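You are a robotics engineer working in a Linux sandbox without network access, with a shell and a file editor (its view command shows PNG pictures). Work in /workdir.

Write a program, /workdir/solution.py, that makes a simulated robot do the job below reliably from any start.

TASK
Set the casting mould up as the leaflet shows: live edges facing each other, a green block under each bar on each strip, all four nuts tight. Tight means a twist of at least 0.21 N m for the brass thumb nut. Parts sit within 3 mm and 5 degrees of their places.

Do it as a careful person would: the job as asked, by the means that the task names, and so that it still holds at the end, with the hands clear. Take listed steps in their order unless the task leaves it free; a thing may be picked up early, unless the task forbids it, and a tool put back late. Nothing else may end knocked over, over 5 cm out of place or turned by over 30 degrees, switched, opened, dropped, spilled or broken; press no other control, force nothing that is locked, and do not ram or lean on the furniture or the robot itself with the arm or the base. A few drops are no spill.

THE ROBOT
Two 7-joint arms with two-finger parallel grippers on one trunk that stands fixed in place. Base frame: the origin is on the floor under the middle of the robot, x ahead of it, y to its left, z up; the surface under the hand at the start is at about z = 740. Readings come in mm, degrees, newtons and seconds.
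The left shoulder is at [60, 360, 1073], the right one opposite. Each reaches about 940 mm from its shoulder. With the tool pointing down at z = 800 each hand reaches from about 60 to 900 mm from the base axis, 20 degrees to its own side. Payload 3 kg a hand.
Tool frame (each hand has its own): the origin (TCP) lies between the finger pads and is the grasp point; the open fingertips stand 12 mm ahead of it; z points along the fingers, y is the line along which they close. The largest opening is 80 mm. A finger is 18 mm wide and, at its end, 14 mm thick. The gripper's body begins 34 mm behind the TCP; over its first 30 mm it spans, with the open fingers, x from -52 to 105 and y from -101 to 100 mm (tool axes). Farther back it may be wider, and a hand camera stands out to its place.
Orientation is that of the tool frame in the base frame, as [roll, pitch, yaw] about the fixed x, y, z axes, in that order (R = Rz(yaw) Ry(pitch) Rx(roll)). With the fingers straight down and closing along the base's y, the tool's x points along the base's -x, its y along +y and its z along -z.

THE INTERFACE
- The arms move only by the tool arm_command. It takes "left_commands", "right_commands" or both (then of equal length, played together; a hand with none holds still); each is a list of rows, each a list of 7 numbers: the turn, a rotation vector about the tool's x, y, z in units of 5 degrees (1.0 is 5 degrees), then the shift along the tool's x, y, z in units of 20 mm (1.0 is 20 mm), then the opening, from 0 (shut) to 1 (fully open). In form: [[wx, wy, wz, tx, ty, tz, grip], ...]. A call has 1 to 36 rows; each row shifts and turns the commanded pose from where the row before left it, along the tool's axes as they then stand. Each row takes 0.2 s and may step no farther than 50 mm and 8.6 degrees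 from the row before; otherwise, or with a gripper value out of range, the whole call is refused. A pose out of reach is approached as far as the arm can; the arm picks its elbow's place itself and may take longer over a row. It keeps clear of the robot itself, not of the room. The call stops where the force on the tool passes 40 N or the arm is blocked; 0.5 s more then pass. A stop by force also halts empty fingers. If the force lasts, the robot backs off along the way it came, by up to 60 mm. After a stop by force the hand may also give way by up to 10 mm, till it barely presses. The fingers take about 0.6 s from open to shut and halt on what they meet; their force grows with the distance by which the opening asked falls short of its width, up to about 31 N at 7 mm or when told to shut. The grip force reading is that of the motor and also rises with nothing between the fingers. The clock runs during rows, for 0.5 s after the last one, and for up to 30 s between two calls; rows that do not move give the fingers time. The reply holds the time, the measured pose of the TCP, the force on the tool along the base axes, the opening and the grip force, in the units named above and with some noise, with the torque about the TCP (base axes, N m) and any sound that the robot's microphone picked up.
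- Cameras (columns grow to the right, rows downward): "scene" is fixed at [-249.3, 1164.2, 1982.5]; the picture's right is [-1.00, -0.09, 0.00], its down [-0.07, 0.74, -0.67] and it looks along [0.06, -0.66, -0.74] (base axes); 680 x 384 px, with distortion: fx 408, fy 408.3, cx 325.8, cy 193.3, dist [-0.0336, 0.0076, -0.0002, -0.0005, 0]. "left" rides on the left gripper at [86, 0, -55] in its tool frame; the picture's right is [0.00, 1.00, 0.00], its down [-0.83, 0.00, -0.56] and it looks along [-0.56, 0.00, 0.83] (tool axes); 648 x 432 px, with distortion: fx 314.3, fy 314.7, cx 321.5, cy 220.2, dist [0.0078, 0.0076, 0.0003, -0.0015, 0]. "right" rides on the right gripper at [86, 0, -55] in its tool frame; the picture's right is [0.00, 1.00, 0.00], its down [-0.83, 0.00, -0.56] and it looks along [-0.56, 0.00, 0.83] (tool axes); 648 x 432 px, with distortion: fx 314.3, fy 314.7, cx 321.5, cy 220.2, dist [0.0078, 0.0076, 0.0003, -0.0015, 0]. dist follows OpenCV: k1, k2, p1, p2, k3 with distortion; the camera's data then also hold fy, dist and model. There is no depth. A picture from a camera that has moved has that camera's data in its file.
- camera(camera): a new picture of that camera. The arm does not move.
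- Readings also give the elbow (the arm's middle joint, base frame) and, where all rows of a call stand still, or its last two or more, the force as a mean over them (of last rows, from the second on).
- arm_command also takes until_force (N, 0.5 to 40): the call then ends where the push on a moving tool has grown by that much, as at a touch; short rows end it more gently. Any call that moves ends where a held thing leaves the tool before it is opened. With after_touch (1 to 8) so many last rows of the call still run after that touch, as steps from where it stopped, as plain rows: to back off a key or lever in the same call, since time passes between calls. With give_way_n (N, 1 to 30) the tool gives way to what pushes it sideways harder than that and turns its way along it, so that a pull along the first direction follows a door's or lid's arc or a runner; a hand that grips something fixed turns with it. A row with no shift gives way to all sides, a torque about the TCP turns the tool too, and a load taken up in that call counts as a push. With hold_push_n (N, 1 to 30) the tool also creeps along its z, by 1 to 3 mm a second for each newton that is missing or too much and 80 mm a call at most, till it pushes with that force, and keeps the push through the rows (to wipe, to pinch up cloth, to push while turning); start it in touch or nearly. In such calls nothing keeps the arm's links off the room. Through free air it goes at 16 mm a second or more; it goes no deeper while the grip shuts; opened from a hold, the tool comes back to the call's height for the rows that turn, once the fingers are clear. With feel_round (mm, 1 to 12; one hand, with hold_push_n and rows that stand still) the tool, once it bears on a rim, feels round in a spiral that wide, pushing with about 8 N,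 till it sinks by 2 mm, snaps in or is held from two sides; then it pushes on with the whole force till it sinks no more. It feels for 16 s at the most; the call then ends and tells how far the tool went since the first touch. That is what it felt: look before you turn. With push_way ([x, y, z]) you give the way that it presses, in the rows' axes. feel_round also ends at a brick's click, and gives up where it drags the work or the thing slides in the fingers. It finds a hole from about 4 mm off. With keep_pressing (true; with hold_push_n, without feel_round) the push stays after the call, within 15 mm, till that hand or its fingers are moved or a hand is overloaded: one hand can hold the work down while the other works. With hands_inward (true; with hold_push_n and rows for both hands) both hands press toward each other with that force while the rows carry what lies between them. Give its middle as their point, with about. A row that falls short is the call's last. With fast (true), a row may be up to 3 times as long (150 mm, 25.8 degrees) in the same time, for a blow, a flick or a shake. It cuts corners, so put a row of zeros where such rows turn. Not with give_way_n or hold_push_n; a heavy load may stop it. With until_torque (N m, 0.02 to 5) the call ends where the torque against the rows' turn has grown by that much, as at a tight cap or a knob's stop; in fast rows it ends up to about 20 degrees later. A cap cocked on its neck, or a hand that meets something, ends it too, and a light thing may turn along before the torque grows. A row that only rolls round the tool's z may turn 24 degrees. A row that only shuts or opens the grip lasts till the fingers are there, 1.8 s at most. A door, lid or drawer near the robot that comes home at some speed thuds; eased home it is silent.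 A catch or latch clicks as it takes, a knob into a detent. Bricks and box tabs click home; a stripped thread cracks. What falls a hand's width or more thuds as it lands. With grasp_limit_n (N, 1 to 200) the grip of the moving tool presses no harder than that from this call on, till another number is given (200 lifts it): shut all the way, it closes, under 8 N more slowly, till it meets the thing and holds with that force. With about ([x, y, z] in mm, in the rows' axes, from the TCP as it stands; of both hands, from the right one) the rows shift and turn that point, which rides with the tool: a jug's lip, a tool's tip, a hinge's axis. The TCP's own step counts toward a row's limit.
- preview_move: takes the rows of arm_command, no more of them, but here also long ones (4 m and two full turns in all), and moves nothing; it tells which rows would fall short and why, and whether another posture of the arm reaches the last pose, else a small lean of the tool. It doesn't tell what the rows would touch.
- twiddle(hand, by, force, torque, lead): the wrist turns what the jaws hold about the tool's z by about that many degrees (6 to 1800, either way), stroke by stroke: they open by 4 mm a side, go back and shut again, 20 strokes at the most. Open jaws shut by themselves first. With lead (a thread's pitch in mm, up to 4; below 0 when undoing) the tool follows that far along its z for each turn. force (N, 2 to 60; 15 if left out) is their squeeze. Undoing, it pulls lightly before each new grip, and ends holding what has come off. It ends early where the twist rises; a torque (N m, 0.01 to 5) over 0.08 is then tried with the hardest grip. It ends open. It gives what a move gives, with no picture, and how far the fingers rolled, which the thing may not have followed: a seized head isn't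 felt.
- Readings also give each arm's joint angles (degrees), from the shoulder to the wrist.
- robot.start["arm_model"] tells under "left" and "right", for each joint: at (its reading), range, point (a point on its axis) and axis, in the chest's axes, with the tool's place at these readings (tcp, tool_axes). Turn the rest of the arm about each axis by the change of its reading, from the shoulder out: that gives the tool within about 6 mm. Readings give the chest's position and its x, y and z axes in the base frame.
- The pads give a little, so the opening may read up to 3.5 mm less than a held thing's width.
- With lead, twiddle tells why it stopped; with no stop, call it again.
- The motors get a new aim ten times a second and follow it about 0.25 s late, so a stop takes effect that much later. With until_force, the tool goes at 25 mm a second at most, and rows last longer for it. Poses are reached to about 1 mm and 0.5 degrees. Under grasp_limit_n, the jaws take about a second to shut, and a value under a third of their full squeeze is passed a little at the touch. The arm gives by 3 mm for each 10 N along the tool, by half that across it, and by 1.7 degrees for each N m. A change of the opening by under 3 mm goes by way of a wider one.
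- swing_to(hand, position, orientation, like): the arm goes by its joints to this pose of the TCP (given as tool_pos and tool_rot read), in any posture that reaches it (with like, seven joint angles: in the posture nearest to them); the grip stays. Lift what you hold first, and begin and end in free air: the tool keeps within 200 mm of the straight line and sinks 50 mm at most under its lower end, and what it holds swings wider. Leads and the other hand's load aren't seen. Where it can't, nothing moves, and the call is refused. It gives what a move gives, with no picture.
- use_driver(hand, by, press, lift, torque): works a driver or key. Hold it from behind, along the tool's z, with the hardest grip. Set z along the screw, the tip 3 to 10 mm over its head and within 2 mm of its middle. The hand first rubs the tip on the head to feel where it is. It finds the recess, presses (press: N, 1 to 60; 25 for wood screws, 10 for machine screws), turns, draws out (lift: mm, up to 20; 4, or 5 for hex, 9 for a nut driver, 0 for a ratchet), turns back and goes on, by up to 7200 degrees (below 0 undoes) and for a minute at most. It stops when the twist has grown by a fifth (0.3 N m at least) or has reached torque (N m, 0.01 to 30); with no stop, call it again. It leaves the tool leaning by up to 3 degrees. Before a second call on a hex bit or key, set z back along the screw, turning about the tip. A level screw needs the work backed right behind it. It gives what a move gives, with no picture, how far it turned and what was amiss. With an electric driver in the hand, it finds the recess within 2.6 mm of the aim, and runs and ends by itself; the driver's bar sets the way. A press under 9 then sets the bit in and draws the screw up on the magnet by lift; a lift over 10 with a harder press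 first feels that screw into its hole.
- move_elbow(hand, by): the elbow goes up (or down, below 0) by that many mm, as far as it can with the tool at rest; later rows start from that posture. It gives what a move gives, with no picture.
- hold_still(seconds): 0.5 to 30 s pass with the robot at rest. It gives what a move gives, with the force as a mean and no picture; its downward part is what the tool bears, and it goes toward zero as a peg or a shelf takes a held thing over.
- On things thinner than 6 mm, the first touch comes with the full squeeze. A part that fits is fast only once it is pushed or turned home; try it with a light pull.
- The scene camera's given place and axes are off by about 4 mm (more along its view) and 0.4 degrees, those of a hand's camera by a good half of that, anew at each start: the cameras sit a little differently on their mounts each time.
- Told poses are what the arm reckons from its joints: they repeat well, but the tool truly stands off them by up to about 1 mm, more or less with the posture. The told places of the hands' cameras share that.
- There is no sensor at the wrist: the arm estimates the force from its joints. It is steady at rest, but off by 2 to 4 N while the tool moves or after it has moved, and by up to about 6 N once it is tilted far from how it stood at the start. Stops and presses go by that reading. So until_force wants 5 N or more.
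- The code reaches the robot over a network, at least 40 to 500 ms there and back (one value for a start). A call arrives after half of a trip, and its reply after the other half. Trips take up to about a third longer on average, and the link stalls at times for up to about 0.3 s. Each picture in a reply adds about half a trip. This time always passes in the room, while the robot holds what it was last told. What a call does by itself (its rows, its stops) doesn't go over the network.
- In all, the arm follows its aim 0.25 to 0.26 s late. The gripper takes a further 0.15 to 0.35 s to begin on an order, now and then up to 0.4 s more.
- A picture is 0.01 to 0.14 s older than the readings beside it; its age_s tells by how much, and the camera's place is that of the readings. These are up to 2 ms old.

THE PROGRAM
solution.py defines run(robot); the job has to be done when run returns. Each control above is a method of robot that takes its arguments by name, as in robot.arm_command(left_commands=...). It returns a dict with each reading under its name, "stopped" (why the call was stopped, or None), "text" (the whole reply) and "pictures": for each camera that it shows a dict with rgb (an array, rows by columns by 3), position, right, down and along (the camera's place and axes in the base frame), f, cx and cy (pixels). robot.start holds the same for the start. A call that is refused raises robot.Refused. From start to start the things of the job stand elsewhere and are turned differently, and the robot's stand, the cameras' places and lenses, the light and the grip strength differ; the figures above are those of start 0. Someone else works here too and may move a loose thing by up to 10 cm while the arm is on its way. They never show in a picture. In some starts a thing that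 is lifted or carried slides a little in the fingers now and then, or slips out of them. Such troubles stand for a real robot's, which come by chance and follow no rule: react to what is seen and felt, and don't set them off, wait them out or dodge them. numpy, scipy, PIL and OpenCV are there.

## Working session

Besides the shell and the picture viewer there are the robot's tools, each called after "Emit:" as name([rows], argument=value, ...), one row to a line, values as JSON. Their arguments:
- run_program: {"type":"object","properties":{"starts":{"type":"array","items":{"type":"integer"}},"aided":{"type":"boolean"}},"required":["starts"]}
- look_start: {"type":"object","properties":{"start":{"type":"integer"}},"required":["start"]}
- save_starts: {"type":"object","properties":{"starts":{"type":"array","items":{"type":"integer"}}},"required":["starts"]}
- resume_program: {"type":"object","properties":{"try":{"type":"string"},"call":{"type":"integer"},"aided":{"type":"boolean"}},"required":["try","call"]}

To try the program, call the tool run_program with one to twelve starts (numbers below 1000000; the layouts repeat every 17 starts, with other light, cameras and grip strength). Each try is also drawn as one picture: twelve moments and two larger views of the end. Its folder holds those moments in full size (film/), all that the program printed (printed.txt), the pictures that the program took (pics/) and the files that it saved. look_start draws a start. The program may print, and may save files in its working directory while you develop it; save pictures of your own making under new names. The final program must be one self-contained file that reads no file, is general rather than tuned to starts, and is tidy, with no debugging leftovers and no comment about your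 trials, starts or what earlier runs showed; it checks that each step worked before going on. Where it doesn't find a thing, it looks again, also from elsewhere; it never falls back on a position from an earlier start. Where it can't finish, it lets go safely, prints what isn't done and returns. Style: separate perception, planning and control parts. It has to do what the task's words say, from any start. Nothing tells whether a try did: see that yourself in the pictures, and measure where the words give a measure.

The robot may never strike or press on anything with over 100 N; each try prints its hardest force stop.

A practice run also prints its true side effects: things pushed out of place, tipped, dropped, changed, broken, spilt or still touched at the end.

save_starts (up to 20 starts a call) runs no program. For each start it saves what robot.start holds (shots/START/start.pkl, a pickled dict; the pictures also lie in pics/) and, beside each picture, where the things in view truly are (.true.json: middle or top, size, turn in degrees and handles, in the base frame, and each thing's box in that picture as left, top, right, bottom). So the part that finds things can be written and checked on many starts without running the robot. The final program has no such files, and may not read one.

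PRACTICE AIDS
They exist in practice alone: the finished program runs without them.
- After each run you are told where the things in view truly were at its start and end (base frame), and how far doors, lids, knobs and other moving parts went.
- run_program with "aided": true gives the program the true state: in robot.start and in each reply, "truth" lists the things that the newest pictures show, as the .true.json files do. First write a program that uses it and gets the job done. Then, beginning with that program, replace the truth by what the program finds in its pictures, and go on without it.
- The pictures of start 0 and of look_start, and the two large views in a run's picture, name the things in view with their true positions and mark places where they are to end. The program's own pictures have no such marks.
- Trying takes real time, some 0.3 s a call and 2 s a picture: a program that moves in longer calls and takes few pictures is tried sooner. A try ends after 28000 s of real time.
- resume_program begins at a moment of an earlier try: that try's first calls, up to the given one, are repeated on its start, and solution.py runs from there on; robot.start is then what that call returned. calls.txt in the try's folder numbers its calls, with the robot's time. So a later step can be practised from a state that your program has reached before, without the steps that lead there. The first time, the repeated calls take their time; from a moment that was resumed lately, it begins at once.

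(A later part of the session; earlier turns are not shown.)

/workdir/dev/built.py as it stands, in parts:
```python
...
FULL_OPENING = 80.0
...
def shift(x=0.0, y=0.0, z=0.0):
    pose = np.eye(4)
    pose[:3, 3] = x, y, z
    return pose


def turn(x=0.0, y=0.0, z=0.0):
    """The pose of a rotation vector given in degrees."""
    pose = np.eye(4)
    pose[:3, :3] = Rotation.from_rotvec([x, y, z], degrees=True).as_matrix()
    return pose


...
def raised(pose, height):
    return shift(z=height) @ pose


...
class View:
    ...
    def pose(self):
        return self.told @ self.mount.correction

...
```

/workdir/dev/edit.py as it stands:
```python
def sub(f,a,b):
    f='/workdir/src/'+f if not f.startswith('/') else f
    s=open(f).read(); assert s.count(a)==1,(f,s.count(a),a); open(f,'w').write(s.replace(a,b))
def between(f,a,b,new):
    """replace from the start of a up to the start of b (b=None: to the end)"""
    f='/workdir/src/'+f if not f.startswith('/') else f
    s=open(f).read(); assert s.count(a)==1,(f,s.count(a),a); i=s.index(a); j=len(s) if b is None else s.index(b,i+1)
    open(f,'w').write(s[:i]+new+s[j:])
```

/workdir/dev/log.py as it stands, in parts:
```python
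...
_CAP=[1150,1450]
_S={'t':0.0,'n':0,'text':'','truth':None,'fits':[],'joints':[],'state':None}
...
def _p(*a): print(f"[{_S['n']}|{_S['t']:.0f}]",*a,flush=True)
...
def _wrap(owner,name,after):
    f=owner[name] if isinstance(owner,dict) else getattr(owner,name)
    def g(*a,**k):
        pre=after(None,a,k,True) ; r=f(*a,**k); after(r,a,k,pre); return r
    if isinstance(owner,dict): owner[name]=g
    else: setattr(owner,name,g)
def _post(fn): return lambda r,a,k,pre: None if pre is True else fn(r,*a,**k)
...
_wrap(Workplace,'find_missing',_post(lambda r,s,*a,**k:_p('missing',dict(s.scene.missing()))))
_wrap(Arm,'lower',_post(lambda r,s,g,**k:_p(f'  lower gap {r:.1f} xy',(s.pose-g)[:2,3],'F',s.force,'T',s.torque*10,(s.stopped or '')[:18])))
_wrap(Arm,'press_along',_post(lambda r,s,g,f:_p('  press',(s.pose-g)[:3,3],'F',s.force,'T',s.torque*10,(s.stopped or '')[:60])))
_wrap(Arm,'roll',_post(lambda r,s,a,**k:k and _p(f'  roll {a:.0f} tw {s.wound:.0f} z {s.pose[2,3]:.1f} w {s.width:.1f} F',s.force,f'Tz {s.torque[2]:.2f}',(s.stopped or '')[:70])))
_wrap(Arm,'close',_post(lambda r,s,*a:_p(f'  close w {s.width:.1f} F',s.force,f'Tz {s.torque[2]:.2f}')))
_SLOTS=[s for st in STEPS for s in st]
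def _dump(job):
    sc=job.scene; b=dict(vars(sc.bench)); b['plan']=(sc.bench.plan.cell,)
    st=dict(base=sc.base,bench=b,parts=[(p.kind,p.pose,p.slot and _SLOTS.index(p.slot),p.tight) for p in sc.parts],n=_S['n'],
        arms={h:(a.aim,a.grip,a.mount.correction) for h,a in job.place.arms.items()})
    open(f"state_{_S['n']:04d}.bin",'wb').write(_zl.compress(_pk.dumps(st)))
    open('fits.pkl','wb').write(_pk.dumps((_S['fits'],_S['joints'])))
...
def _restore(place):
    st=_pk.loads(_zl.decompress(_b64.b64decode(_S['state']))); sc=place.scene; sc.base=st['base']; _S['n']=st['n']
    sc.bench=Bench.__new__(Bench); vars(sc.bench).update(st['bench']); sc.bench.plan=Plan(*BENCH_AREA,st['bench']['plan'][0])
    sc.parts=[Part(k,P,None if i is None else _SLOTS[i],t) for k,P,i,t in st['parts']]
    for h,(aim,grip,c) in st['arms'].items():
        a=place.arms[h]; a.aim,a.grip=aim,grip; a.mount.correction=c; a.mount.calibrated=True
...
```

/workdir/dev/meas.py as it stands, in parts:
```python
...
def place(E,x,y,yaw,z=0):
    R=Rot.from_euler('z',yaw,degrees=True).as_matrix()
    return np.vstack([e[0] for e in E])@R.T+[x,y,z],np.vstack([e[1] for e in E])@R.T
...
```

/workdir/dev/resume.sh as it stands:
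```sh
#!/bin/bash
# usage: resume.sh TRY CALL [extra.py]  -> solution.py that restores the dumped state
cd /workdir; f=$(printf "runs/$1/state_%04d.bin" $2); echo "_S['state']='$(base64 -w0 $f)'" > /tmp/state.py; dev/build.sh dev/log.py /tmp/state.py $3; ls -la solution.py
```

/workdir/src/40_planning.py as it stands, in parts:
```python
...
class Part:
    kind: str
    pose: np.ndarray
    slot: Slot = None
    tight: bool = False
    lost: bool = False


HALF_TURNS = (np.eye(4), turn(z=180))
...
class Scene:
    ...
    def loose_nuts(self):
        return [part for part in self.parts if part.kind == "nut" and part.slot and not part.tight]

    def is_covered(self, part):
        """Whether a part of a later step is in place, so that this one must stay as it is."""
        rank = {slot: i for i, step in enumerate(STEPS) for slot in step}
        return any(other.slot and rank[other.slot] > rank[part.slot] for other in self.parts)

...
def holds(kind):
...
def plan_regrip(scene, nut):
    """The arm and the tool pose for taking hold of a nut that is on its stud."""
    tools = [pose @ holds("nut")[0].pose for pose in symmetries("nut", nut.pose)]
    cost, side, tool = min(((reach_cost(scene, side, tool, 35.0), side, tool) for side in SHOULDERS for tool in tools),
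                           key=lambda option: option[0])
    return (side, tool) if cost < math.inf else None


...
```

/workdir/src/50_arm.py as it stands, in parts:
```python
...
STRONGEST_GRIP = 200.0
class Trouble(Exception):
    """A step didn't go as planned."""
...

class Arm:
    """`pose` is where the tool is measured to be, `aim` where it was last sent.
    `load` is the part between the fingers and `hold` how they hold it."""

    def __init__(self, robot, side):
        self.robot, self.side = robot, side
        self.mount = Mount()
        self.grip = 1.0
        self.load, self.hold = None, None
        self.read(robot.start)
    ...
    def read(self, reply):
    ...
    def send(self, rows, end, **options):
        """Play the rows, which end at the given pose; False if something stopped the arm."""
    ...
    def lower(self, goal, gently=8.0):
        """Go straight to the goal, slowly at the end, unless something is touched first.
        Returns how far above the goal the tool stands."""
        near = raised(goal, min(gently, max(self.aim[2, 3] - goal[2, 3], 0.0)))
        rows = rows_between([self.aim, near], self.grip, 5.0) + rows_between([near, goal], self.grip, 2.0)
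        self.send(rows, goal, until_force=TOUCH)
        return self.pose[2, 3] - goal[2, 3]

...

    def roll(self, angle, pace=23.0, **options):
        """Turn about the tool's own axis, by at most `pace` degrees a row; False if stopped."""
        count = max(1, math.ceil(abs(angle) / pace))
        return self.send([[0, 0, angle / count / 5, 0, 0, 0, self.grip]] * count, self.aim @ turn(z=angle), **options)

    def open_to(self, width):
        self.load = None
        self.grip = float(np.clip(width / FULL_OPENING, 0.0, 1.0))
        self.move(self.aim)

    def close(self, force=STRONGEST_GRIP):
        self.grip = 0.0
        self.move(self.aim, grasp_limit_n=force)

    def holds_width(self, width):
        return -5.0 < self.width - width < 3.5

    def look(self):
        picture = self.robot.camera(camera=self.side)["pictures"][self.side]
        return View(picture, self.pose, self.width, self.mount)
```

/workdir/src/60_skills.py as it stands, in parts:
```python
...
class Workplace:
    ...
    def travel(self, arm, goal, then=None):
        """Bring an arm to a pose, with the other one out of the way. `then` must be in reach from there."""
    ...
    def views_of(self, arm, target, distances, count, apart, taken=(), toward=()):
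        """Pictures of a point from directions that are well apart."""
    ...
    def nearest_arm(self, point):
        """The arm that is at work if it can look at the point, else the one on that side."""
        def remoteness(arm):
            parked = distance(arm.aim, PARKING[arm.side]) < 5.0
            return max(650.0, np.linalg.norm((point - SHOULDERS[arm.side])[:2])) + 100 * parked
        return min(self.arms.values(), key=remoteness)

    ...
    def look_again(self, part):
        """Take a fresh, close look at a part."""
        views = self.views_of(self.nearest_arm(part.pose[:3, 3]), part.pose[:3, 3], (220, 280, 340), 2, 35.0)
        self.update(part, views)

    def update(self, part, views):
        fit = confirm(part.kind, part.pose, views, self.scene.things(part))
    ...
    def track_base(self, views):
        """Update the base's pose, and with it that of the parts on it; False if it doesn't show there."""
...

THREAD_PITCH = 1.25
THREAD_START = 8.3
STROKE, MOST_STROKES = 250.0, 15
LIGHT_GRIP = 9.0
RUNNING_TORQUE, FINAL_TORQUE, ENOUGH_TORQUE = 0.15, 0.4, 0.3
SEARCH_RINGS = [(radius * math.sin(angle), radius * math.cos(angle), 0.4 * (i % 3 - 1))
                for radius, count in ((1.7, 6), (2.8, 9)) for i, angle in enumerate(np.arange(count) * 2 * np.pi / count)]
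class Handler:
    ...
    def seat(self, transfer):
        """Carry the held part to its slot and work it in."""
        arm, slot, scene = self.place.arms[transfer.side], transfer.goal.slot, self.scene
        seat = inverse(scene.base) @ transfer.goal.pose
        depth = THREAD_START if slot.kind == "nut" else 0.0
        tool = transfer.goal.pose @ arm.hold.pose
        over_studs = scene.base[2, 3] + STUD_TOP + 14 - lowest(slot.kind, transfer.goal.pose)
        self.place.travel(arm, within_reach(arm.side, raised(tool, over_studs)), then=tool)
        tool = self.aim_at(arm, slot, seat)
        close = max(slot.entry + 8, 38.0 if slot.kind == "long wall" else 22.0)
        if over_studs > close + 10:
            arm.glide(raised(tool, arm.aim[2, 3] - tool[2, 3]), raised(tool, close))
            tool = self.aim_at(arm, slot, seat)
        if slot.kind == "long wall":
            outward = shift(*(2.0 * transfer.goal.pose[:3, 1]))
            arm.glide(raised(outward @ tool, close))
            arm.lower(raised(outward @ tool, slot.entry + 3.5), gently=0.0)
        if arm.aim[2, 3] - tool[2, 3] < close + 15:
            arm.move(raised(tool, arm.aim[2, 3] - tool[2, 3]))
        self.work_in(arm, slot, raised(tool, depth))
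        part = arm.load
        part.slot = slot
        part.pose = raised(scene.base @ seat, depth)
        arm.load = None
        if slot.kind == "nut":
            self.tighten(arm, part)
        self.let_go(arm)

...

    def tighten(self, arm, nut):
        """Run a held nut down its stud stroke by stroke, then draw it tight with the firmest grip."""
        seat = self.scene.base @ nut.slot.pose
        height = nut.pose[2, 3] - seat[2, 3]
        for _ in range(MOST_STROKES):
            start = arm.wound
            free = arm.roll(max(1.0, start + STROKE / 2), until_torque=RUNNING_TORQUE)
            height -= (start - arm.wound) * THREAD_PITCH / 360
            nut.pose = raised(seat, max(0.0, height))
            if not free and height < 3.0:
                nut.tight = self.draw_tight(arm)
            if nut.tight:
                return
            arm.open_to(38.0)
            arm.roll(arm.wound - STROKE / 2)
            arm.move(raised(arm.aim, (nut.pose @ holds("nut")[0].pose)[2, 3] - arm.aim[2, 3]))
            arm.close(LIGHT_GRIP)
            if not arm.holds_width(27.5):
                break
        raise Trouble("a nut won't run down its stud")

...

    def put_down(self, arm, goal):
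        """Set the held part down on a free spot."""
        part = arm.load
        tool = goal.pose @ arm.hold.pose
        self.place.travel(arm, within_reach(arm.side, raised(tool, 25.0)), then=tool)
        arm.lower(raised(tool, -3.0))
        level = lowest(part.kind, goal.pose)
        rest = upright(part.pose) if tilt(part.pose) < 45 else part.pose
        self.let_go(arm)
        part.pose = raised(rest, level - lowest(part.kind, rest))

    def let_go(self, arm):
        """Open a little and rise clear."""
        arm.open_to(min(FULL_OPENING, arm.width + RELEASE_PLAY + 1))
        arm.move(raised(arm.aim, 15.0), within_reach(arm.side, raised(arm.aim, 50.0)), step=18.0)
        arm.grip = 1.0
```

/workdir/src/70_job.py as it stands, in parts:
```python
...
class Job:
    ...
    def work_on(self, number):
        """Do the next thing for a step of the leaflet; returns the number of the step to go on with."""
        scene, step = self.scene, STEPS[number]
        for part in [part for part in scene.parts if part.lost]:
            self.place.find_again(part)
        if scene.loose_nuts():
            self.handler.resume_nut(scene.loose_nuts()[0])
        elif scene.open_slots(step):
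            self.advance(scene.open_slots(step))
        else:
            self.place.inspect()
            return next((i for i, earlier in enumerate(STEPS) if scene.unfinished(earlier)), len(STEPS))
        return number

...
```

```bash
cd /workdir && python3 - <<'E'
import sys; sys.path.insert(0,'dev')
from edit import *
sub('40_planning.py','''    slot: Slot = None
    tight: bool = False
    lost: bool = False
''','''    slot: Slot = None
    run_down: bool = False
    tight: bool = False
    lost: bool = False
''')
sub('40_planning.py','''    def is_covered(self, part):''','''    def is_due(self, nut):
        """Whether a nut is to be turned now. Alone on its bar it stops short, or it would lever the bar up."""
        on_bar = [part for part in self.parts if part.run_down and part.slot.pose[0, 3] == nut.slot.pose[0, 3]]
        return not nut.tight and (not nut.run_down or len(on_bar) == 2)

    def is_covered(self, part):''')
between('50_arm.py','    def roll(self','    def open_to','''    def roll(self, angle, pace=23.0, **options):
        """Turn about the tool's own axis, by at most `pace` degrees a row; False if stopped."""
        return self.send(roll_rows(angle, pace, self.grip), self.aim @ turn(z=angle), **options)

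    def regrip(self, width, angle, drop, force):
        """Open to a width, roll by an angle, go down by `drop` and shut again."""
        grip, self.grip = width / FULL_OPENING, 0.0
        rows = [[0] * 6 + [grip], *roll_rows(angle, 23.0, grip), [0] * 5 + [drop / 20, grip], [0] * 6 + [grip], [0] * 7]
        return self.send(rows, self.aim @ turn(z=angle) @ shift(z=drop), grasp_limit_n=force)

''')
sub('50_arm.py','''class Arm:
''','''def roll_rows(angle, pace, grip):
    count = max(1, math.ceil(abs(angle) / pace))
    return [[0, 0, angle / count / 5, 0, 0, 0, grip]] * count


class Arm:
''')
between('60_skills.py','THREAD_PITCH = 1.25','SEARCH_RINGS =','''THREAD_PITCH = 1.25
THREAD_START, SNUG = 8.3, 0.7
NUT_WIDTH, NUT_FACET, STROKE = 27.5, 45.0, 270.0
LIGHT_GRIP = 9.0
FINAL_TORQUE = 0.4
''')
between('60_skills.py','    def tighten(self','    def put_down','''    def screw(self, arm, nut):
        """Run a held nut down its stud and, if the bar's other end is held too, draw it tight."""
        while self.scene.height_of(nut) > SNUG + 0.05:
            self.stroke(arm, nut, LIGHT_GRIP, (self.scene.height_of(nut) - SNUG) * 360 / THREAD_PITCH)
        nut.run_down = True
        if self.scene.is_due(nut):
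            self.draw_tight(arm, nut)

    def stroke(self, arm, nut, force, most=STROKE, **options):
        """Turn a nut as far as the wrist allows, after a fresh grip if it has little way left.
        False if the turn was stopped."""
        if arm.twist < 40.0 - STROKE / 2:
            back = NUT_FACET * math.floor((STROKE / 2 + 3 - arm.twist) / NUT_FACET)
            arm.regrip(NUT_WIDTH + 10, -back, arm.aim[2, 3] - (nut.pose @ holds("nut")[0].pose)[2, 3], force)
        if arm.stopped or not arm.holds_width(NUT_WIDTH):
            raise Trouble("the fingers have lost a nut on its stud")
        start = arm.twist
        free = arm.roll(min(most, start + STROKE / 2), **options)
        nut.pose = raised(nut.pose, (arm.twist - start) * THREAD_PITCH / 360)
        return free

    def draw_tight(self, arm, nut):
        """Turn a nut with the firmest grip till it has stood a twist well above the one asked for, twice."""
        arm.close()
        while self.scene.height_of(nut) > -2.5:
            if not self.stroke(arm, nut, STRONGEST_GRIP, pace=5.0, until_torque=FINAL_TORQUE):
                nut.tight = not arm.roll(20.0, pace=2.5, until_torque=FINAL_TORQUE) and "torque" in arm.stopped
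                if nut.tight:
                    return
                arm.close()
        raise Trouble("a nut doesn't get tight")

    def resume_nut(self, nut):
        """Take hold of a nut that is loose on its stud and go on turning it."""
        scene = self.scene
        self.place.look_again(nut)
        seat, height = scene.base @ nut.slot.pose, scene.height_of(nut)
        if np.linalg.norm(nut.pose[:2, 3] - seat[:2, 3]) > 4.0 or not -5.0 < height < THREAD_START + 4:
            nut.slot, nut.run_down = None, False
            raise Trouble("a nut is not on its stud")
        nut.pose = raised(seat, np.clip(height, -1.5, THREAD_START))
        regrip = plan_regrip(scene, nut)
        if not regrip:
            raise Trouble("a nut is out of reach")
        arm, tool = self.place.arms[regrip[0]], regrip[1]
        self.place.travel(arm, raised(tool, 35.0), then=tool)
        self.place.track_base([arm.look()])
        arm.open_to(44.0)
        arm.lower(shift(*(scene.base @ nut.slot.pose - seat)[:3, 3]) @ tool)
        arm.close(LIGHT_GRIP)
        if nut.run_down and height < SNUG + 2.0:
            self.draw_tight(arm, nut)
        else:
            self.screw(arm, nut)
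        self.let_go(arm)

''')
sub('60_skills.py','''            self.tighten(arm, part)
''','''            arm.close(LIGHT_GRIP)
            self.screw(arm, part)
''')
sub('40_planning.py','''    def is_due(self, nut):''','''    def height_of(self, nut):
        return nut.pose[2, 3] - (self.base @ nut.slot.pose)[2, 3]

    def is_due(self, nut):''')
sub('70_job.py','''        if scene.loose_nuts():
            self.handler.resume_nut(scene.loose_nuts()[0])
''','''        due = [nut for nut in scene.loose_nuts() if scene.is_due(nut)]
        if due:
            self.handler.resume_nut(due[0])
''')
sub('60_skills.py','''        views = self.views_of(self.nearest_arm(part.pose[:3, 3]), part.pose[:3, 3], (220, 280, 340), 2, 35.0)
''','''        views = self.views_of(self.nearest_arm(part.pose[:3, 3]), part.pose[:3, 3], (220, 280, 340), 2, 35.0)
        if part.slot:
            self.track_base(views)
''')
sub('/workdir/dev/log.py',"p.slot and _SLOTS.index(p.slot),p.tight)","p.slot and _SLOTS.index(p.slot),p.tight,p.run_down)")
sub('/workdir/dev/log.py',"sc.parts=[Part(k,P,None if i is None else _SLOTS[i],t) for k,P,i,t in st['parts']]","sc.parts=[Part(k,P,None if i is None else _SLOTS[i],tight=t,run_down=bool(r and r[0])) for k,P,i,t,*r in st['parts']]")
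sub('/workdir/dev/log.py',"k and _p(f'  roll {a:.0f} tw {s.wound:.0f}","k and _p(f'  roll {a:.0f} tw {s.twist:.0f}/{s.wound:.0f}")
sub('/workdir/dev/log.py',"(s.stopped or '')[:70])))\n_wrap(Arm,'close'","(s.stopped or '')[:18])))\n_wrap(Arm,'close'")
E
cat > dev/nutlog.py <<'E'

def _nuts(arm,nut,tag):
    arm.robot.camera(camera=arm.side)
    c=[t for t in _S['truth'] or [] if t['name']=='brass thumb nut']; b=[t for t in _S['truth'] or [] if t['name']=='hold-down bar']
    n=min(c,key=lambda t:np.linalg.norm(t['centre']-nut.pose[:3,3]),default=None); b=min(b,key=lambda t:np.linalg.norm(t['centre']-nut.pose[:3,3]),default=None)
    _p('   ',tag,f"tw {arm.twist:.0f}/{arm.wound:.0f} w {arm.width:.1f} z {arm.pose[2,3]:.1f} model {nut.pose[2,3]:.1f}",n and (n['centre'],n['yaw'],n['foot_top_z']),b and (b['centre'],b['tilt'],b['foot_top_z']))
_wrap(Handler,'stroke',_post(lambda r,s,arm,nut,*a,**k:_nuts(arm,nut,'stroke')))
_wrap(Handler,'screw',lambda r,a,k,pre:_nuts(a[1],a[2],'screw') if pre is True else None)
def _verify(r,s,arm,nut):
    _nuts(arm,nut,'tight')
    arm.read(arm.robot.hold_still(seconds=0.6)); t0=arm.torque[2]; out=[]
    for i in range(8):
        arm.roll(1.0); arm.read(arm.robot.hold_still(seconds=0.6)); out.append(round(arm.torque[2]-t0,2))
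        if out[-1]>0.35: break
    _p('verify',t0,out); _nuts(arm,nut,'after')
_wrap(Handler,'draw_tight',_post(_verify))
_CAP[:]=[1500,1900]
E
dev/resume.sh 022_start3 508 dev/nutlog.py
```

```text
-rw-r--r-- 1 agent agent 215770 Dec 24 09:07 solution.py
```

Emit:
resume_program(try="022_start3", call=508, aided=true)

```text
start 3: the program ran to its end; ended at 1732 s after 450 calls; force stops 0; side effects: none; picture: runs/023_start3/film.png
truly, at the start (base frame, mm): mould base middle [528.0, 27.0, 787.0], turned -89.0 degrees; long mould wall middle [500.0, 245.0, 770.0], turned -180.0 degrees; short mould wall middle [356.0, 107.0, 761.0], turned 165.0 degrees; red live-edge strip middle [540.0, -178.0, 761.0], turned -180.0 degrees; hold-down bar middle [540.0, -317.0, 755.0], turned -180.0 degrees; long mould wall middle [500.0, 305.0, 770.0], turned 0.0 degrees; short mould wall middle [317.0, 381.0, 761.0], turned -87.0 degrees; yellow live-edge strip middle [532.0, -264.0, 761.0], turned -3.0 degrees; hold-down bar middle [540.0, -375.0, 755.0], turned -180.0 degrees; pressure block middle [341.0, 35.0, 751.0], turned -86.0 degrees; pressure block middle [396.0, -118.0, 751.0], turned -89.0 degrees; pressure block middle [355.0, -242.0, 760.0], turned -160.0 degrees; pressure block middle [334.0, -14.0, 751.0], turned -82.0 degrees; brass thumb nut middle [381.0, 463.0, 752.0], turned -119.0 degrees; brass thumb nut middle [709.0, 434.0, 747.0], turned -128.0 degrees; brass thumb nut middle [587.0, 411.0, 756.0], turned -143.0 degrees
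truly, at the end (base frame, mm): mould base middle [525.0, 27.0, 787.0], turned -90.0 degrees; long mould wall middle [469.0, 27.0, 773.0], turned 90.0 degrees; short mould wall middle [525.0, 133.0, 773.0], turned -180.0 degrees; red live-edge strip middle [495.0, 29.0, 770.0], turned 90.0 degrees; hold-down bar middle [524.0, -28.0, 810.0], turned -180.0 degrees; long mould wall middle [581.0, 28.0, 773.0], turned -90.0 degrees; short mould wall middle [525.0, -79.0, 773.0], turned -180.0 degrees; yellow live-edge strip middle [555.0, 29.0, 770.0], turned -90.0 degrees; hold-down bar middle [525.0, 82.0, 810.0], turned 0.0 degrees; pressure block middle [558.0, 81.0, 793.0], turned 96.0 degrees; pressure block middle [560.0, -27.0, 793.0], turned -155.0 degrees; pressure block middle [493.0, -27.0, 793.0], turned 133.0 degrees; brass thumb nut middle [602.0, -28.0, 823.0], turned 120.0 degrees; brass thumb nut middle [448.0, -28.0, 823.0], turned -35.0 degrees; brass thumb nut middle [602.0, 82.0, 823.0], turned -115.0 degrees; brass thumb nut middle [448.0, 82.0, 823.0], turned 119.0 degrees
.0, 831.0]) ([524.0, -28.0, 810.0], 0, [804.0, 816.0])
[947|1704]   roll 270 tw -135/-96 z 831.4 w 27.4 F [-3.2 -1.6  0.6] Tz -0.31 
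[948|1704]     stroke tw -135/-96 w 27.4 z 831.4 model 821.6 ([448.0, -28.0, 823.0], -34.0, [816.0, 831.0]) ([524.0, -28.0, 810.0], 0, [804.0, 816.0])
[951|1724]   roll 270 tw -135/-96 z 830.5 w 27.6 F [-0.6 -0.8  0.2] Tz -0.35 
[952|1724]     stroke tw -135/-96 w 27.6 z 830.5 model 820.6 ([448.0, -28.0, 823.0], -35.0, [816.0, 831.0]) ([524.0, -28.0, 810.0], 0, [804.0, 816.0])
a nut doesn't get tight
Not done, still to be placed or tightened: nut
[958|1732] END
```

```bash
cd /workdir && cut -c1-175 runs/023_start3/printed.txt | sed 's/\.0\([],)]\)/\1/g' | head -170
```

```text
[514|724]  sits bar True [55.1 -1.1 52.1] h90.3 t1.7
[514|724]  sits bar True [-54.4   0.4  52.8] h-89.6 t0.2
[514|724]  confirm block NONE [563.7 -28.  791.8] h1.4 t2.7
[514|724]  confirm block NONE [496.3 -29.5 792. ] h1.4 t3.7
[514|724]  confirm block NONE [494.2  80.1 791.9] h1.4 t2.5
[514|724] plan nut [502.  490.4 747.5] h45.0 t0.0 left c4 hold[0.  0.  8.5] p0 tw[-38.9   0.    0. ] -> slot [448.9  78.8 822.8]
[522|742]  confirm nut [500.8 490.7 747.3] h-0.0 t1.3 s0.84 d[ -0.6   1.1  -0.2  -0.    1.4 -45. ] ERR[-86.2  79.7  -8.7] t0
[522|742] plan nut [500.8 490.7 747.7] h-0.0 t1.3 left c4 hold[0.  0.  8.5] p0 tw[-16.5  -0.   -0. ] -> slot [448.9  78.8 822.8]
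[527|750]   lower gap -0.1 xy [ 0.2 -0.3] F [ 0.2 -0.5  1.8] T [ 1.7 -0.5  1.4] 
[528|751]   close w 28.3 F [ 0.2 -0.4  2.2] Tz 0.14
[532|755]  held nut s0.88 n42 d(tool)[0.4 1.1 0.6] rot[-0.4  0.2 -0. ] in tool [0.8 1.1 8.9] ERR[1.  0.8 0.2] t0
[534|759]   lower gap 0.2 xy [-0.1 -0. ] F [1.1 0.5 2.2] T [2.  1.  0.6] stopped in row 9 (
[535|760]   close w 28.8 F [ 1.3 -0.5  3. ] Tz 0.07
[536|760]     screw tw -8/-1 w 28.8 z 839.2 model 831.1 ([449, 78, 831], -180, [824, 839]) ([526, 80, 810], 0, [804, 816])
[538|762]     stroke tw -135/-117 w 28.8 z 838.9 model 830.7 ([449, 78, 831], 54, [823, 838]) ([526, 80, 810], 0, [804, 816])
[541|771]     stroke tw -135/-118 w 28.8 z 838.7 model 829.7 ([449, 78, 830], 147, [822, 837]) ([526, 80, 810], 0, [804, 816])
[544|779]     stroke tw -135/-118 w 26.7 z 838.0 model 828.8 ([449, 78, 829], -104, [821, 836]) ([526, 80, 810], 0, [804, 816])
[547|788]     stroke tw -135/-117 w 26.7 z 837.2 model 827.9 ([449, 78, 828], -13, [820, 835]) ([526, 80, 810], 0, [804, 816])
[550|798]     stroke tw -135/-117 w 26.7 z 836.8 model 826.9 ([449, 78, 827], 76, [819, 834]) ([526, 80, 810], 0, [804, 816])
[553|806]     stroke tw -135/-117 w 26.7 z 835.2 model 826.0 ([449, 78, 826], 166, [818, 833]) ([526, 80, 810], 0, [804, 816])
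[556|815]     stroke tw -135/-116 w 26.7 z 834.4 model 825.1 ([449, 78, 825], -104, [818, 833]) ([526, 80, 810], 0, [804, 816])
[559|824]     stroke tw -135/-116 w 26.7 z 833.4 model 824.1 ([449, 78, 824], -14, [817, 832]) ([526, 80, 810], 0, [804, 816])
[562|832]     stroke tw -37/-27 w 26.7 z 832.5 model 823.5 ([449, 78, 824], 175, [816, 831]) ([526, 80, 810], 0, [804, 816])
[564|834] plan nut [710.3 433.8 748. ] h-0.1 t3.7 left c6 hold[0.  0.  8.5] p0 tw[83.5  0.  -0. ] -> slot [451.6 -30.7 822.7]
[570|841]  confirm nut [709.3 434.7 747.8] h-134.9 t1.8 s0.84 d[  -0.9    1.    -0.1    3.3    0.6 -134.9] ERR[0.3 0.7 0.8] t0
[570|841] plan nut [709.3 434.7 747.7] h-134.9 t1.8 left c6 hold[0.  0.  8.5] p0 tw[83.6  0.  -0. ] -> slot [451.6 -30.7 822.7]
[573|849]   lower gap -0.3 xy [ 1.  -0.6] F [ 0.7 -0.7  1.9] T [ 2.4 -1.   2.4] 
[574|850]   close w 28.1 F [ 0.7 -0.7  1.9] Tz 0.13
[578|857]  held nut s0.79 n38 d(tool)[0.2 0.8 1.4] rot[-0.4 -0.   0. ] in tool [0.3 0.8 9.5] ERR[-0.   1.2  1.4] t0
[580|861]   lower gap -0.0 xy [-0.4 -0.5] F [ 1.1 -0.8  1.1] T [-0.2 -0.7  1.7] stopped in row 9 (
[581|862]   close w 27.8 F [ 0.5 -0.2  2.2] Tz 0.16
[582|862]     screw tw 1/11 w 27.8 z 839.5 model 831.0 ([451, -31, 831], 105, [824, 839]) ([527, -30, 810], 0, [804, 816])
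[584|864]     stroke tw -135/-111 w 26.7 z 839.4 model 830.6 ([451, -31, 831], -22, [823, 838]) ([527, -30, 810], 0, [804, 816])
[587|872]     stroke tw -135/-111 w 26.7 z 838.5 model 829.6 ([451, -31, 830], 67, [822, 837]) ([527, -30, 810], 0, [804, 816])
[590|881]     stroke tw -135/-110 w 26.7 z 837.9 model 828.7 ([451, -31, 829], 157, [821, 836]) ([527, -30, 810], 0, [804, 816])
[593|890]     stroke tw -135/-111 w 26.7 z 836.8 model 827.8 ([451, -31, 828], -113, [820, 835]) ([527, -30, 810], 0, [804, 816])
[596|900]     stroke tw -135/-111 w 26.7 z 836.8 model 826.8 ([451, -31, 827], -23, [819, 834]) ([527, -30, 810], 0, [804, 816])
[599|908]     stroke tw -135/-110 w 26.7 z 835.2 model 825.9 ([451, -31, 826], 67, [818, 833]) ([527, -30, 810], 0, [804, 816])
[602|917]     stroke tw -135/-110 w 26.7 z 834.2 model 824.9 ([451, -31, 825], 157, [817, 832]) ([527, -30, 810], 0, [804, 816])
[605|926]     stroke tw -135/-110 w 26.7 z 833.1 model 824.0 ([451, -31, 824], -113, [817, 832]) ([527, -30, 810], 0, [804, 816])
[608|933]     stroke tw -27/-14 w 26.7 z 832.3 model 823.4 ([451, -31, 823], 85, [816, 831]) ([527, -30, 810], 0, [804, 816])
[610|936] plan nut [587.7 411.7 756.9] h45.0 t2.8 left c7 hold[ 0.  0. 13.] p0 tw[-5.6  0.   0. ] -> slot [603.6  82.2 823.1]
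[616|943]  confirm nut [587.5 412.5 756.6] h45.1 t2.5 s0.89 d[ 0.4  0.8 -0.3 -2.6 -3.9 -0. ] ERR[0.5 1.5 0.6] t0
[616|943] plan nut [587.5 412.5 756.8] h45.1 t2.5 left c7 hold[ 0.  0. 13.] p0 tw[-5.6  0.   0. ] -> slot [603.6  82.2 823.1]
[619|950]   lower gap 0.3 xy [0.2 0.3] F [ 0.5 -1.3  2.5] T [ 5.  -0.7  1.3] 
[620|952]   close w 27.6 F [ 0.5 -1.1  2.5] Tz 0.06
[624|956]  held nut s0.85 n42 d(tool)[-0.   1.1  0.1] rot[-0.2  0.3  0. ] in tool [-0.1  1.2 13.4] ERR[ 1.   0.8 -0.2] t0
[626|960]   lower gap 0.6 xy [-0.   0.1] F [-0.8 -0.7  2.4] T [ 1.5 -1.2  0.5] stopped in row 9 (
[627|961]   close w 28.1 F [-0.8 -0.7  2.7] Tz 0.06
[628|961]     screw tw 5/12 w 28.1 z 844.3 model 831.4 ([602, 82, 831], -167, [823, 838]) ([526, 80, 810], 0, [804, 816])
[630|963]     stroke tw -135/-113 w 28.1 z 844.1 model 830.9 ([602, 82, 830], 52, [823, 838]) ([526, 80, 810], 0, [804, 816])
[633|972]     stroke tw -135/-113 w 28.1 z 839.0 model 829.9 ([602, 82, 829], 140, [822, 837]) ([526, 80, 810], 0, [804, 816])
[636|981]     stroke tw -135/-113 w 27.8 z 838.2 model 829.0 ([602, 82, 828], -132, [821, 836]) ([526, 80, 810], 0, [804, 816])
[639|991]     stroke tw -135/-112 w 26.9 z 837.8 model 828.1 ([602, 82, 827], -48, [820, 835]) ([526, 80, 810], 0, [804, 816])
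[642|1000]     stroke tw -135/-112 w 26.7 z 836.4 model 827.1 ([602, 82, 826], 41, [819, 834]) ([526, 80, 810], 0, [804, 816])
[645|1010]     stroke tw -135/-112 w 26.7 z 835.9 model 826.2 ([602, 82, 825], 131, [818, 833]) ([526, 80, 810], 0, [804, 816])
[648|1018]     stroke tw -135/-112 w 26.7 z 834.5 model 825.3 ([602, 82, 824], -139, [817, 832]) ([526, 80, 810], 0, [804, 816])
[651|1027]     stroke tw -135/-112 w 26.7 z 833.6 model 824.3 ([602, 82, 823], -50, [816, 831]) ([526, 80, 810], 0, [804, 816])
[654|1035]     stroke tw -24/-12 w 28.5 z 833.6 model 823.8 ([603, 82, 823], -103, [816, 831]) ([526, 80, 810], 0, [804, 816])
[655|1036]   close w 28.1 F [ 3.3 -3.5  1.6] Tz 0.09
[656|1039]   roll 111 tw -62/-46 z 833.7 w 26.5 F [-0.5  1.1  3.1] Tz 0.28 stopped in row 9 (
[657|1039]     stroke tw -62/-46 w 26.5 z 833.7 model 823.6 ([603, 82, 823], -110, [816, 831]) ([526, 80, 810], 0, [804, 816])
[658|1040]   roll 20 tw -62/-46 z 833.6 w 26.5 F [ 0.8 -1.6  0.3] Tz 0.14 stopped in row 2 (
[659|1040]     tight tw -62/-46 w 26.5 z 833.6 model 823.6 ([603, 82, 823], -111, [816, 831]) ([526, 80, 810], 0, [804, 816])
[676|1058] verify 0.23 [np.float64(-0.08), np.float64(-0.18), np.float64(0.06), np.float64(-0.02), np.float64(-0.13), np.float64(-0.01), np.float64(0.13), np.float64(0.02)]
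[677|1058]     after tw -70/-54 w 27.1 z 833.4 model 823.6 ([603, 82, 823], -114, [816, 831]) ([526, 80, 810], 0, [804, 816])
[685|1066]  confirm nut [449.5  79.6 822.8] h0.1 t4.2 s0.88 d[ 0.1  0.4 -0.7  2.2 -4.2 88.9] ERR[ 0.5  0.6 -1.2] t0
[690|1073]   lower gap -0.1 xy [-0.4 -0.1] F [0.5 0.5 2.1] T [1.1 1.7 0.6] 
[691|1075]   close w 28.5 F [-2.8 -0.1  2.6] Tz -0.01
[692|1076]   close w 28.3 F [-2.4 -0.1  2. ] Tz 0.03
[693|1080]   roll 127 tw -41/-19 z 831.2 w 28.3 F [ 0.2 -1.2  2.6] Tz 0.16 stopped in row 8 (
[694|1080]     stroke tw -41/-19 w 28.3 z 831.2 model 822.7 ([449, 79, 823], 143, [816, 831]) ([526, 80, 810], 0, [804, 816])
[695|1083]   roll 20 tw -61/-37 z 831.0 w 27.6 F [-0.2 -0.4  2.6] Tz -0.01 
[696|1083]   close w 27.6 F [ 0.  -1.4  2.5] Tz -0.05
[697|1086]   roll 74 tw -81/-54 z 831.1 w 26.5 F [-1.3  0.8  3.6] Tz 0.01 stopped in row 6 (
[698|1086]     stroke tw -81/-54 w 26.5 z 831.1 model 822.6 ([449, 79, 823], 131, [816, 831]) ([526, 80, 810], 0, [804, 816])
[699|1088]   roll 20 tw -92/-64 z 831.1 w 26.5 F [-0.2 -0.9  1.8] Tz -0.02 stopped in row 6 (
[700|1088]     tight tw -92/-64 w 26.5 z 831.1 model 822.6 ([449, 79, 823], 121, [816, 831]) ([526, 80, 810], 0, [804, 816])
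[703|1092] verify -0.02 [np.float64(0.47)]
[704|1092]     after tw -93/-64 w 26.5 z 831.1 model 822.6 ([449, 79, 823], 120, [816, 831]) ([526, 80, 810], 0, [804, 816])
[706|1094] plan nut [381.8 463.  753.1] h-175.2 t56.6 left c37 hold[3.  0.  7.7] p30 tw[-56.8 -26.1   5.4] -> STAGE [ 476.  -208.   758.2]
[712|1103]  confirm nut [381.6 463.7 752.8] h-177.3 t55.8 s0.86 d[ 0.1 -0.7  0.4 -0.7 -2.5  0. ] ERR[0.6 0.7 0.8] t54
[712|1103] plan nut [381.6 463.7 753.1] h-177.3 t55.8 left c35 hold[ 0.  0. 13.] p0 tw[119.2 -53.7  15.2] -> slot [605.2 -27.4 822.9]
[717|1114]   lower gap -0.2 xy [-0.   0.6] F [ 2.8 -2.4  4.6] T [ 5.4 -1.2 -0.8] 
[718|1116]   close w 26.0 F [ 2.4 -2.3  4.2] Tz -0.17
[722|1123]  held nut s0.85 n39 d(tool)[0.8 0.8 1.1] rot[-0.5  0.1  0. ] in tool [ 1.2  0.9 14. ] ERR[0.8 0.4 0. ] t2
[724|1127]   lower gap 0.9 xy [0.3 0.5] F [-0.6 -0.4  2.7] T [ 2.6 -1.   1.3] stopped in row 9 (
[725|1128]   close w 26.5 F [-0.6 -0.8  2.5] Tz 0.14
[726|1128]     screw tw -8/11 w 26.5 z 845.2 model 831.2 ([605, -28, 831], 69, [823, 838]) ([527, -30, 810], 0, [804, 816])
[728|1130]     stroke tw -135/-107 w 26.5 z 844.8 model 830.8 ([605, -28, 830], -58, [823, 838]) ([527, -30, 810], 0, [804, 816])
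[731|1140]     stroke tw -135/-106 w 26.7 z 838.5 model 829.8 ([605, -28, 829], 32, [822, 837]) ([527, -30, 810], 0, [804, 816])
[734|1149]     stroke tw -135/-106 w 26.7 z 838.8 model 828.9 ([605, -28, 828], 123, [821, 836]) ([527, -30, 810], 0, [804, 816])
[737|1159]     stroke tw -135/-107 w 26.7 z 837.2 model 828.0 ([605, -28, 827], -148, [820, 835]) ([527, -30, 810], 0, [804, 816])
[740|1168]     stroke tw -135/-106 w 26.7 z 836.9 model 827.0 ([605, -28, 826], -58, [819, 834]) ([527, -30, 810], 0, [804, 816])
[743|1177]     stroke tw -135/-106 w 26.7 z 836.2 model 826.1 ([605, -28, 825], 32, [818, 833]) ([527, -30, 810], 0, [804, 816])
[746|1186]     stroke tw -135/-106 w 26.7 z 834.2 model 825.2 ([605, -28, 824], 122, [817, 832]) ([527, -30, 810], 0, [804, 816])
[749|1194]     stroke tw -135/-106 w 26.7 z 833.6 model 824.2 ([605, -28, 824], -148, [816, 831]) ([527, -30, 810], 0, [804, 816])
[752|1203]     stroke tw -37/-14 w 27.1 z 833.1 model 823.6 ([606, -28, 823], 133, [816, 831]) ([528, -30, 810], 0, [804, 816])
[753|1204]   close w 26.7 F [ 0.8 -0.8  2.3] Tz 0.32
[754|1205]   roll 98 tw -42/-19 z 833.0 w 26.7 F [0.4 0.5 1.9] Tz 0.30 stopped in row 3 (
[755|1205]     stroke tw -42/-19 w 26.7 z 833.0 model 823.6 ([606, -28, 823], 127, [816, 831]) ([528, -30, 810], 0, [804, 816])
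[756|1209]   roll 20 tw -62/-38 z 833.1 w 28.3 F [ 0.2 -0.3  2.5] Tz 0.25 
[757|1210]   close w 28.3 F [ 1.  -2.4  2.1] Tz 0.15
[758|1212]   roll 73 tw -96/-70 z 833.3 w 27.6 F [-0.4  0.7  2.7] Tz 0.20 stopped in row 8 (
[759|1212]     stroke tw -96/-70 w 27.6 z 833.3 model 823.5 ([606, -28, 823], 125, [816, 831]) ([528, -30, 810], 0, [804, 816])
[760|1215]   roll 20 tw -116/-88 z 833.3 w 28.1 F [ 1.2 -1.9  1.3] Tz 0.15 
[761|1216]   close w 28.1 F [-0.2  0.6  1.9] Tz 0.13
[763|1222]   roll 244 tw 91/100 z 832.2 w 26.7 F [ 0.5 -1.3  2.4] Tz 0.17 stopped in row 6 (
[764|1222]     stroke tw 91/100 w 26.7 z 832.2 model 823.4 ([606, -28, 823], 125, [816, 831]) ([528, -29, 810], 0, [804, 816])
[765|1223]   roll 20 tw 90/100 z 832.2 w 26.7 F [-0.5 -0.7  2.2] Tz 0.35 stopped in row 2 (
[766|1223]     tight tw 90/100 w 26.7 z 832.2 model 823.4 ([606, -28, 823], 124, [816, 831]) ([528, -29, 810], 0, [804, 816])
[783|1240] verify 0.39 [np.float64(0.06), np.float64(-0.02), np.float64(0.08), np.float64(-0.17), np.float64(-0.07), np.float64(-0.21), np.float64(-0.21), np.float64(-0.19)]
[784|1240]     after tw 82/93 w 27.1 z 832.2 model 823.4 ([606, -28, 823], 121, [816, 831]) ([528, -29, 810], 0, [804, 816])
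[792|1249]  base [528.2  26.  757.8] h-88.8 t0.1 d [0.2 0.6 0.4 0. ]  ERR[ 1.2  0.  -0.2] t0
[792|1249]  confirm nut [452.4 -30.5 823.5] h135.3 t4.5 s0.91 d[  -0.1    0.    -0.4    2.4   -5.2 -135.8] ERR[0.4 0.5 0.5] t0
[799|1262]   lower gap 0.5 xy [0.2 1.1] F [-0.7  1.9  1. ] T [-0.8 -1.4 -1. ] 
[800|1264]   close w 28.5 F [-0.9  1.7  1. ] Tz -0.13
[801|1265]   close w 28.3 F [-0.3  2.8  1.1] Tz -0.15
[802|1274]   roll 141 tw -135/-132 z 831.8 w 27.8 F [-0.8 -1.4  0.5] Tz -0.15 
[803|1274]     stroke tw -135/-132 w 27.8 z 831.8 model 823.0 ([452, -31, 823], 6, [816, 831]) ([528, -29, 810], 0, [804, 816])
[806|1293]   roll 270 tw -135/-133 z 831.5 w 28.3 F [-1.9 -0.3 -0.5] Tz -0.02 
[807|1293]     stroke tw -135/-133 w 28.3 z 831.5 model 822.0 ([451, -31, 823], -8, [816, 831]) ([528, -29, 810], 0, [804, 816])
[810|1314]   roll 270 tw -135/-133 z 830.9 w 28.3 F [-3.5 -3.1  1.6] Tz 0.03 
[811|1314]     stroke tw -135/-133 w 28.3 z 830.9 model 821.1 ([451, -31, 823], -10, [816, 831]) ([527, -29, 810], 0, [804, 816])
[814|1333]   roll 270 tw -135/-132 z 829.6 w 28.3 F [-0.8 -3.3  0.3] Tz 0.10 
[815|1333]     stroke tw -135/-132 w 28.3 z 829.6 model 820.2 ([451, -31, 823], -12, [816, 831]) ([527, -29, 810], 0, [804, 816])
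a nut doesn't get tight
[823|1343]  confirm nut [451.5 -30.9 823. ] h-134.5 t5.5 s0.84 d[  0.5   0.    2.9   5.6  -0.7 -45.7] ERR[0.5 0.1 0. ] t0
[828|1350]   lower gap 0.5 xy [-0.1  0.8] F [ 0.1  0.9 -0.1] T [-0.2 -1.1 -1. ] 
[829|1352]   close w 28.1 F [0.1 1.  0.3] Tz -0.14
[830|1353]   close w 27.6 F [-0.3  0.9  0.4] Tz -0.04
[831|1361]   roll 141 tw -135/-123 z 831.9 w 28.1 F [-0.4 -2.7  1. ] Tz 0.03 
[832|1361]     stroke tw -135/-123 w 28.1 z 831.9 model 822.5 ([451, -31, 823], -13, [816, 831]) ([527, -29, 810], 0, [804, 816])
[835|1380]   roll 270 tw -135/-123 z 830.9 w 27.8 F [-1.5 -0.6  0.4] Tz 0.17 
[836|1380]     stroke tw -135/-123 w 27.8 z 830.9 model 821.6 ([451, -30, 823], -15, [816, 831]) ([527, -29, 810], 0, [804, 816])
[839|1400]   roll 270 tw -135/-122 z 830.2 w 27.8 F [-3.2 -0.5  0. ] Tz 0.08 
[840|1400]     stroke tw -135/-122 w 27.8 z 830.2 model 820.6 ([451, -30, 823], -16, [816, 831]) ([527, -29, 810], 0, [804, 816])
[843|1419]   roll 270 tw -135/-123 z 829.7 w 27.6 F [ 0.  -2.1  0.9] Tz 0.09 
[844|1419]     stroke tw -135/-123 w 27.6 z 829.7 model 819.7 ([450, -30, 823], -18, [816, 831]) ([527, -29, 810], 0, [804, 816])
a nut doesn't get tight
[852|1428]  confirm nut [450.3 -30.2 823.4] h0.0 t2.3 s0.85 d[ 0.3 -0.3  3.6 -1.3 -2.3 89.1] ERR[ 0.3 -0.2  0.4] t0
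[857|1435]   lower gap 0.9 xy [0.1 0.9] F [1.  1.7 0.9] T [-1.4  0.5 -0.3] 
[858|1437]   close w 27.1 F [0.8 1.9 0.8] Tz -0.05
[859|1439]   close w 26.7 F [1.  1.8 0.7] Tz -0.02
[860|1446]   roll 141 tw -135/-111 z 832.6 w 27.4 F [-3.4 -1.   0.8] Tz 0.20 
[861|1446]     stroke tw -135/-111 w 27.4 z 832.6 model 822.9 ([450, -30, 823], -19, [816, 831]) ([527, -29, 810], 0, [804, 816])
[864|1466]   roll 270 tw -135/-111 z 832.0 w 27.1 F [-2.9 -1.9  2.1] Tz 0.25 
[865|1466]     stroke tw -135/-111 w 27.1 z 832.0 model 822.0 ([450, -30, 823], -21, [816, 831]) ([526, -29, 810], 0, [804, 816])
[868|1485]   roll 270 tw -135/-111 z 831.1 w 26.9 F [-1.5 -1.   0.5] Tz 0.11 
[869|1485]     stroke tw -135/-111 w 26.9 z 831.1 model 821.1 ([450, -30, 823], -23, [816, 831]) ([526, -29, 810], 0, [804, 816])
[872|1505]   roll 270 tw -135/-111 z 830.0 w 26.7 F [-2.6 -1.7  0.5] Tz 0.19 
[873|1505]     stroke tw -135/-111 w 26.7 z 830.0 model 820.1 ([450, -29, 823], -24, [816, 831]) ([526, -29, 810], 0, [804, 816])
a nut doesn't get tight
[881|1514]  confirm nut [450.1 -29.8 823.2] h-179.5 t5.0 s0.86 d[  0.7  -0.1   3.1   4.7  -3.1 -90.1] ERR[ 0.1 -0.8  0.2] t0
[886|1521]   lower gap 0.8 xy [-0.2  1. ] F [-0.7  0.6 -0.3] T [-0.3 -1.5 -1.1] 
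[887|1523]   close w 26.9 F [-0.2  0.8 -0.2] Tz -0.14
[888|1524]   close w 26.7 F [-2.2  0.3  1.2] Tz -0.20
[889|1532]   roll 140 tw -135/-101 z 832.7 w 26.5 F [-0.2 -4.6  0.2] Tz 0.13 
[890|1532]     stroke tw -135/-101 w 26.5 z 832.7 model 822.7 ([450, -29, 823], -25, [816, 831]) ([526, -29, 810], 0, [804, 816])
[893|1552]   roll 270 tw -135/-102 z 831.7 w 26.5 F [-0.5 -1.5  0.6] Tz 0.05 
[894|1552]     stroke tw -135/-102 w 26.5 z 831.7 model 821.7 ([449, -29, 823], -27, [816, 831]) ([526, -28, 810], 0, [804, 816])
[897|1572]   roll 270 tw -135/-103 z 831.2 w 26.5 F [-2.3 -5.1  1. ] Tz -0.14 
[898|1572]     stroke tw -135/-103 w 26.5 z 831.2 model 820.8 ([449, -29, 823], -28, [816, 831]) ([526, -28, 810], 0, [804, 816])
[901|1591]   roll 270 tw -135/-102 z 830.1 w 26.7 F [-3.8 -0.8  1.7] Tz -0.44 
[902|1591]     stroke tw -135/-102 w 26.7 z 830.1 model 819.9 ([449, -29, 823], -30, [816, 831]) ([525, -28, 810], 0, [804, 816])
a nut doesn't get tight
[910|1601]  confirm nut [449.3 -28.8 823. ] h-179.9 t3.2 s0.83 d[  0.6  -0.2   3.2   3.   -2.1 -90.2] ERR[0.3 0.2 0. ] t0
[915|1608]   lower gap 0.7 xy [0.  0.4] F [0.9 0.6 1. ] T [ 0.5  0.6 -1.3] 
[916|1611]   close w 27.8 F [1.  0.8 0.6] Tz -0.14
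[917|1612]   close w 27.4 F [1.6 1.  0.8] Tz -0.17
```

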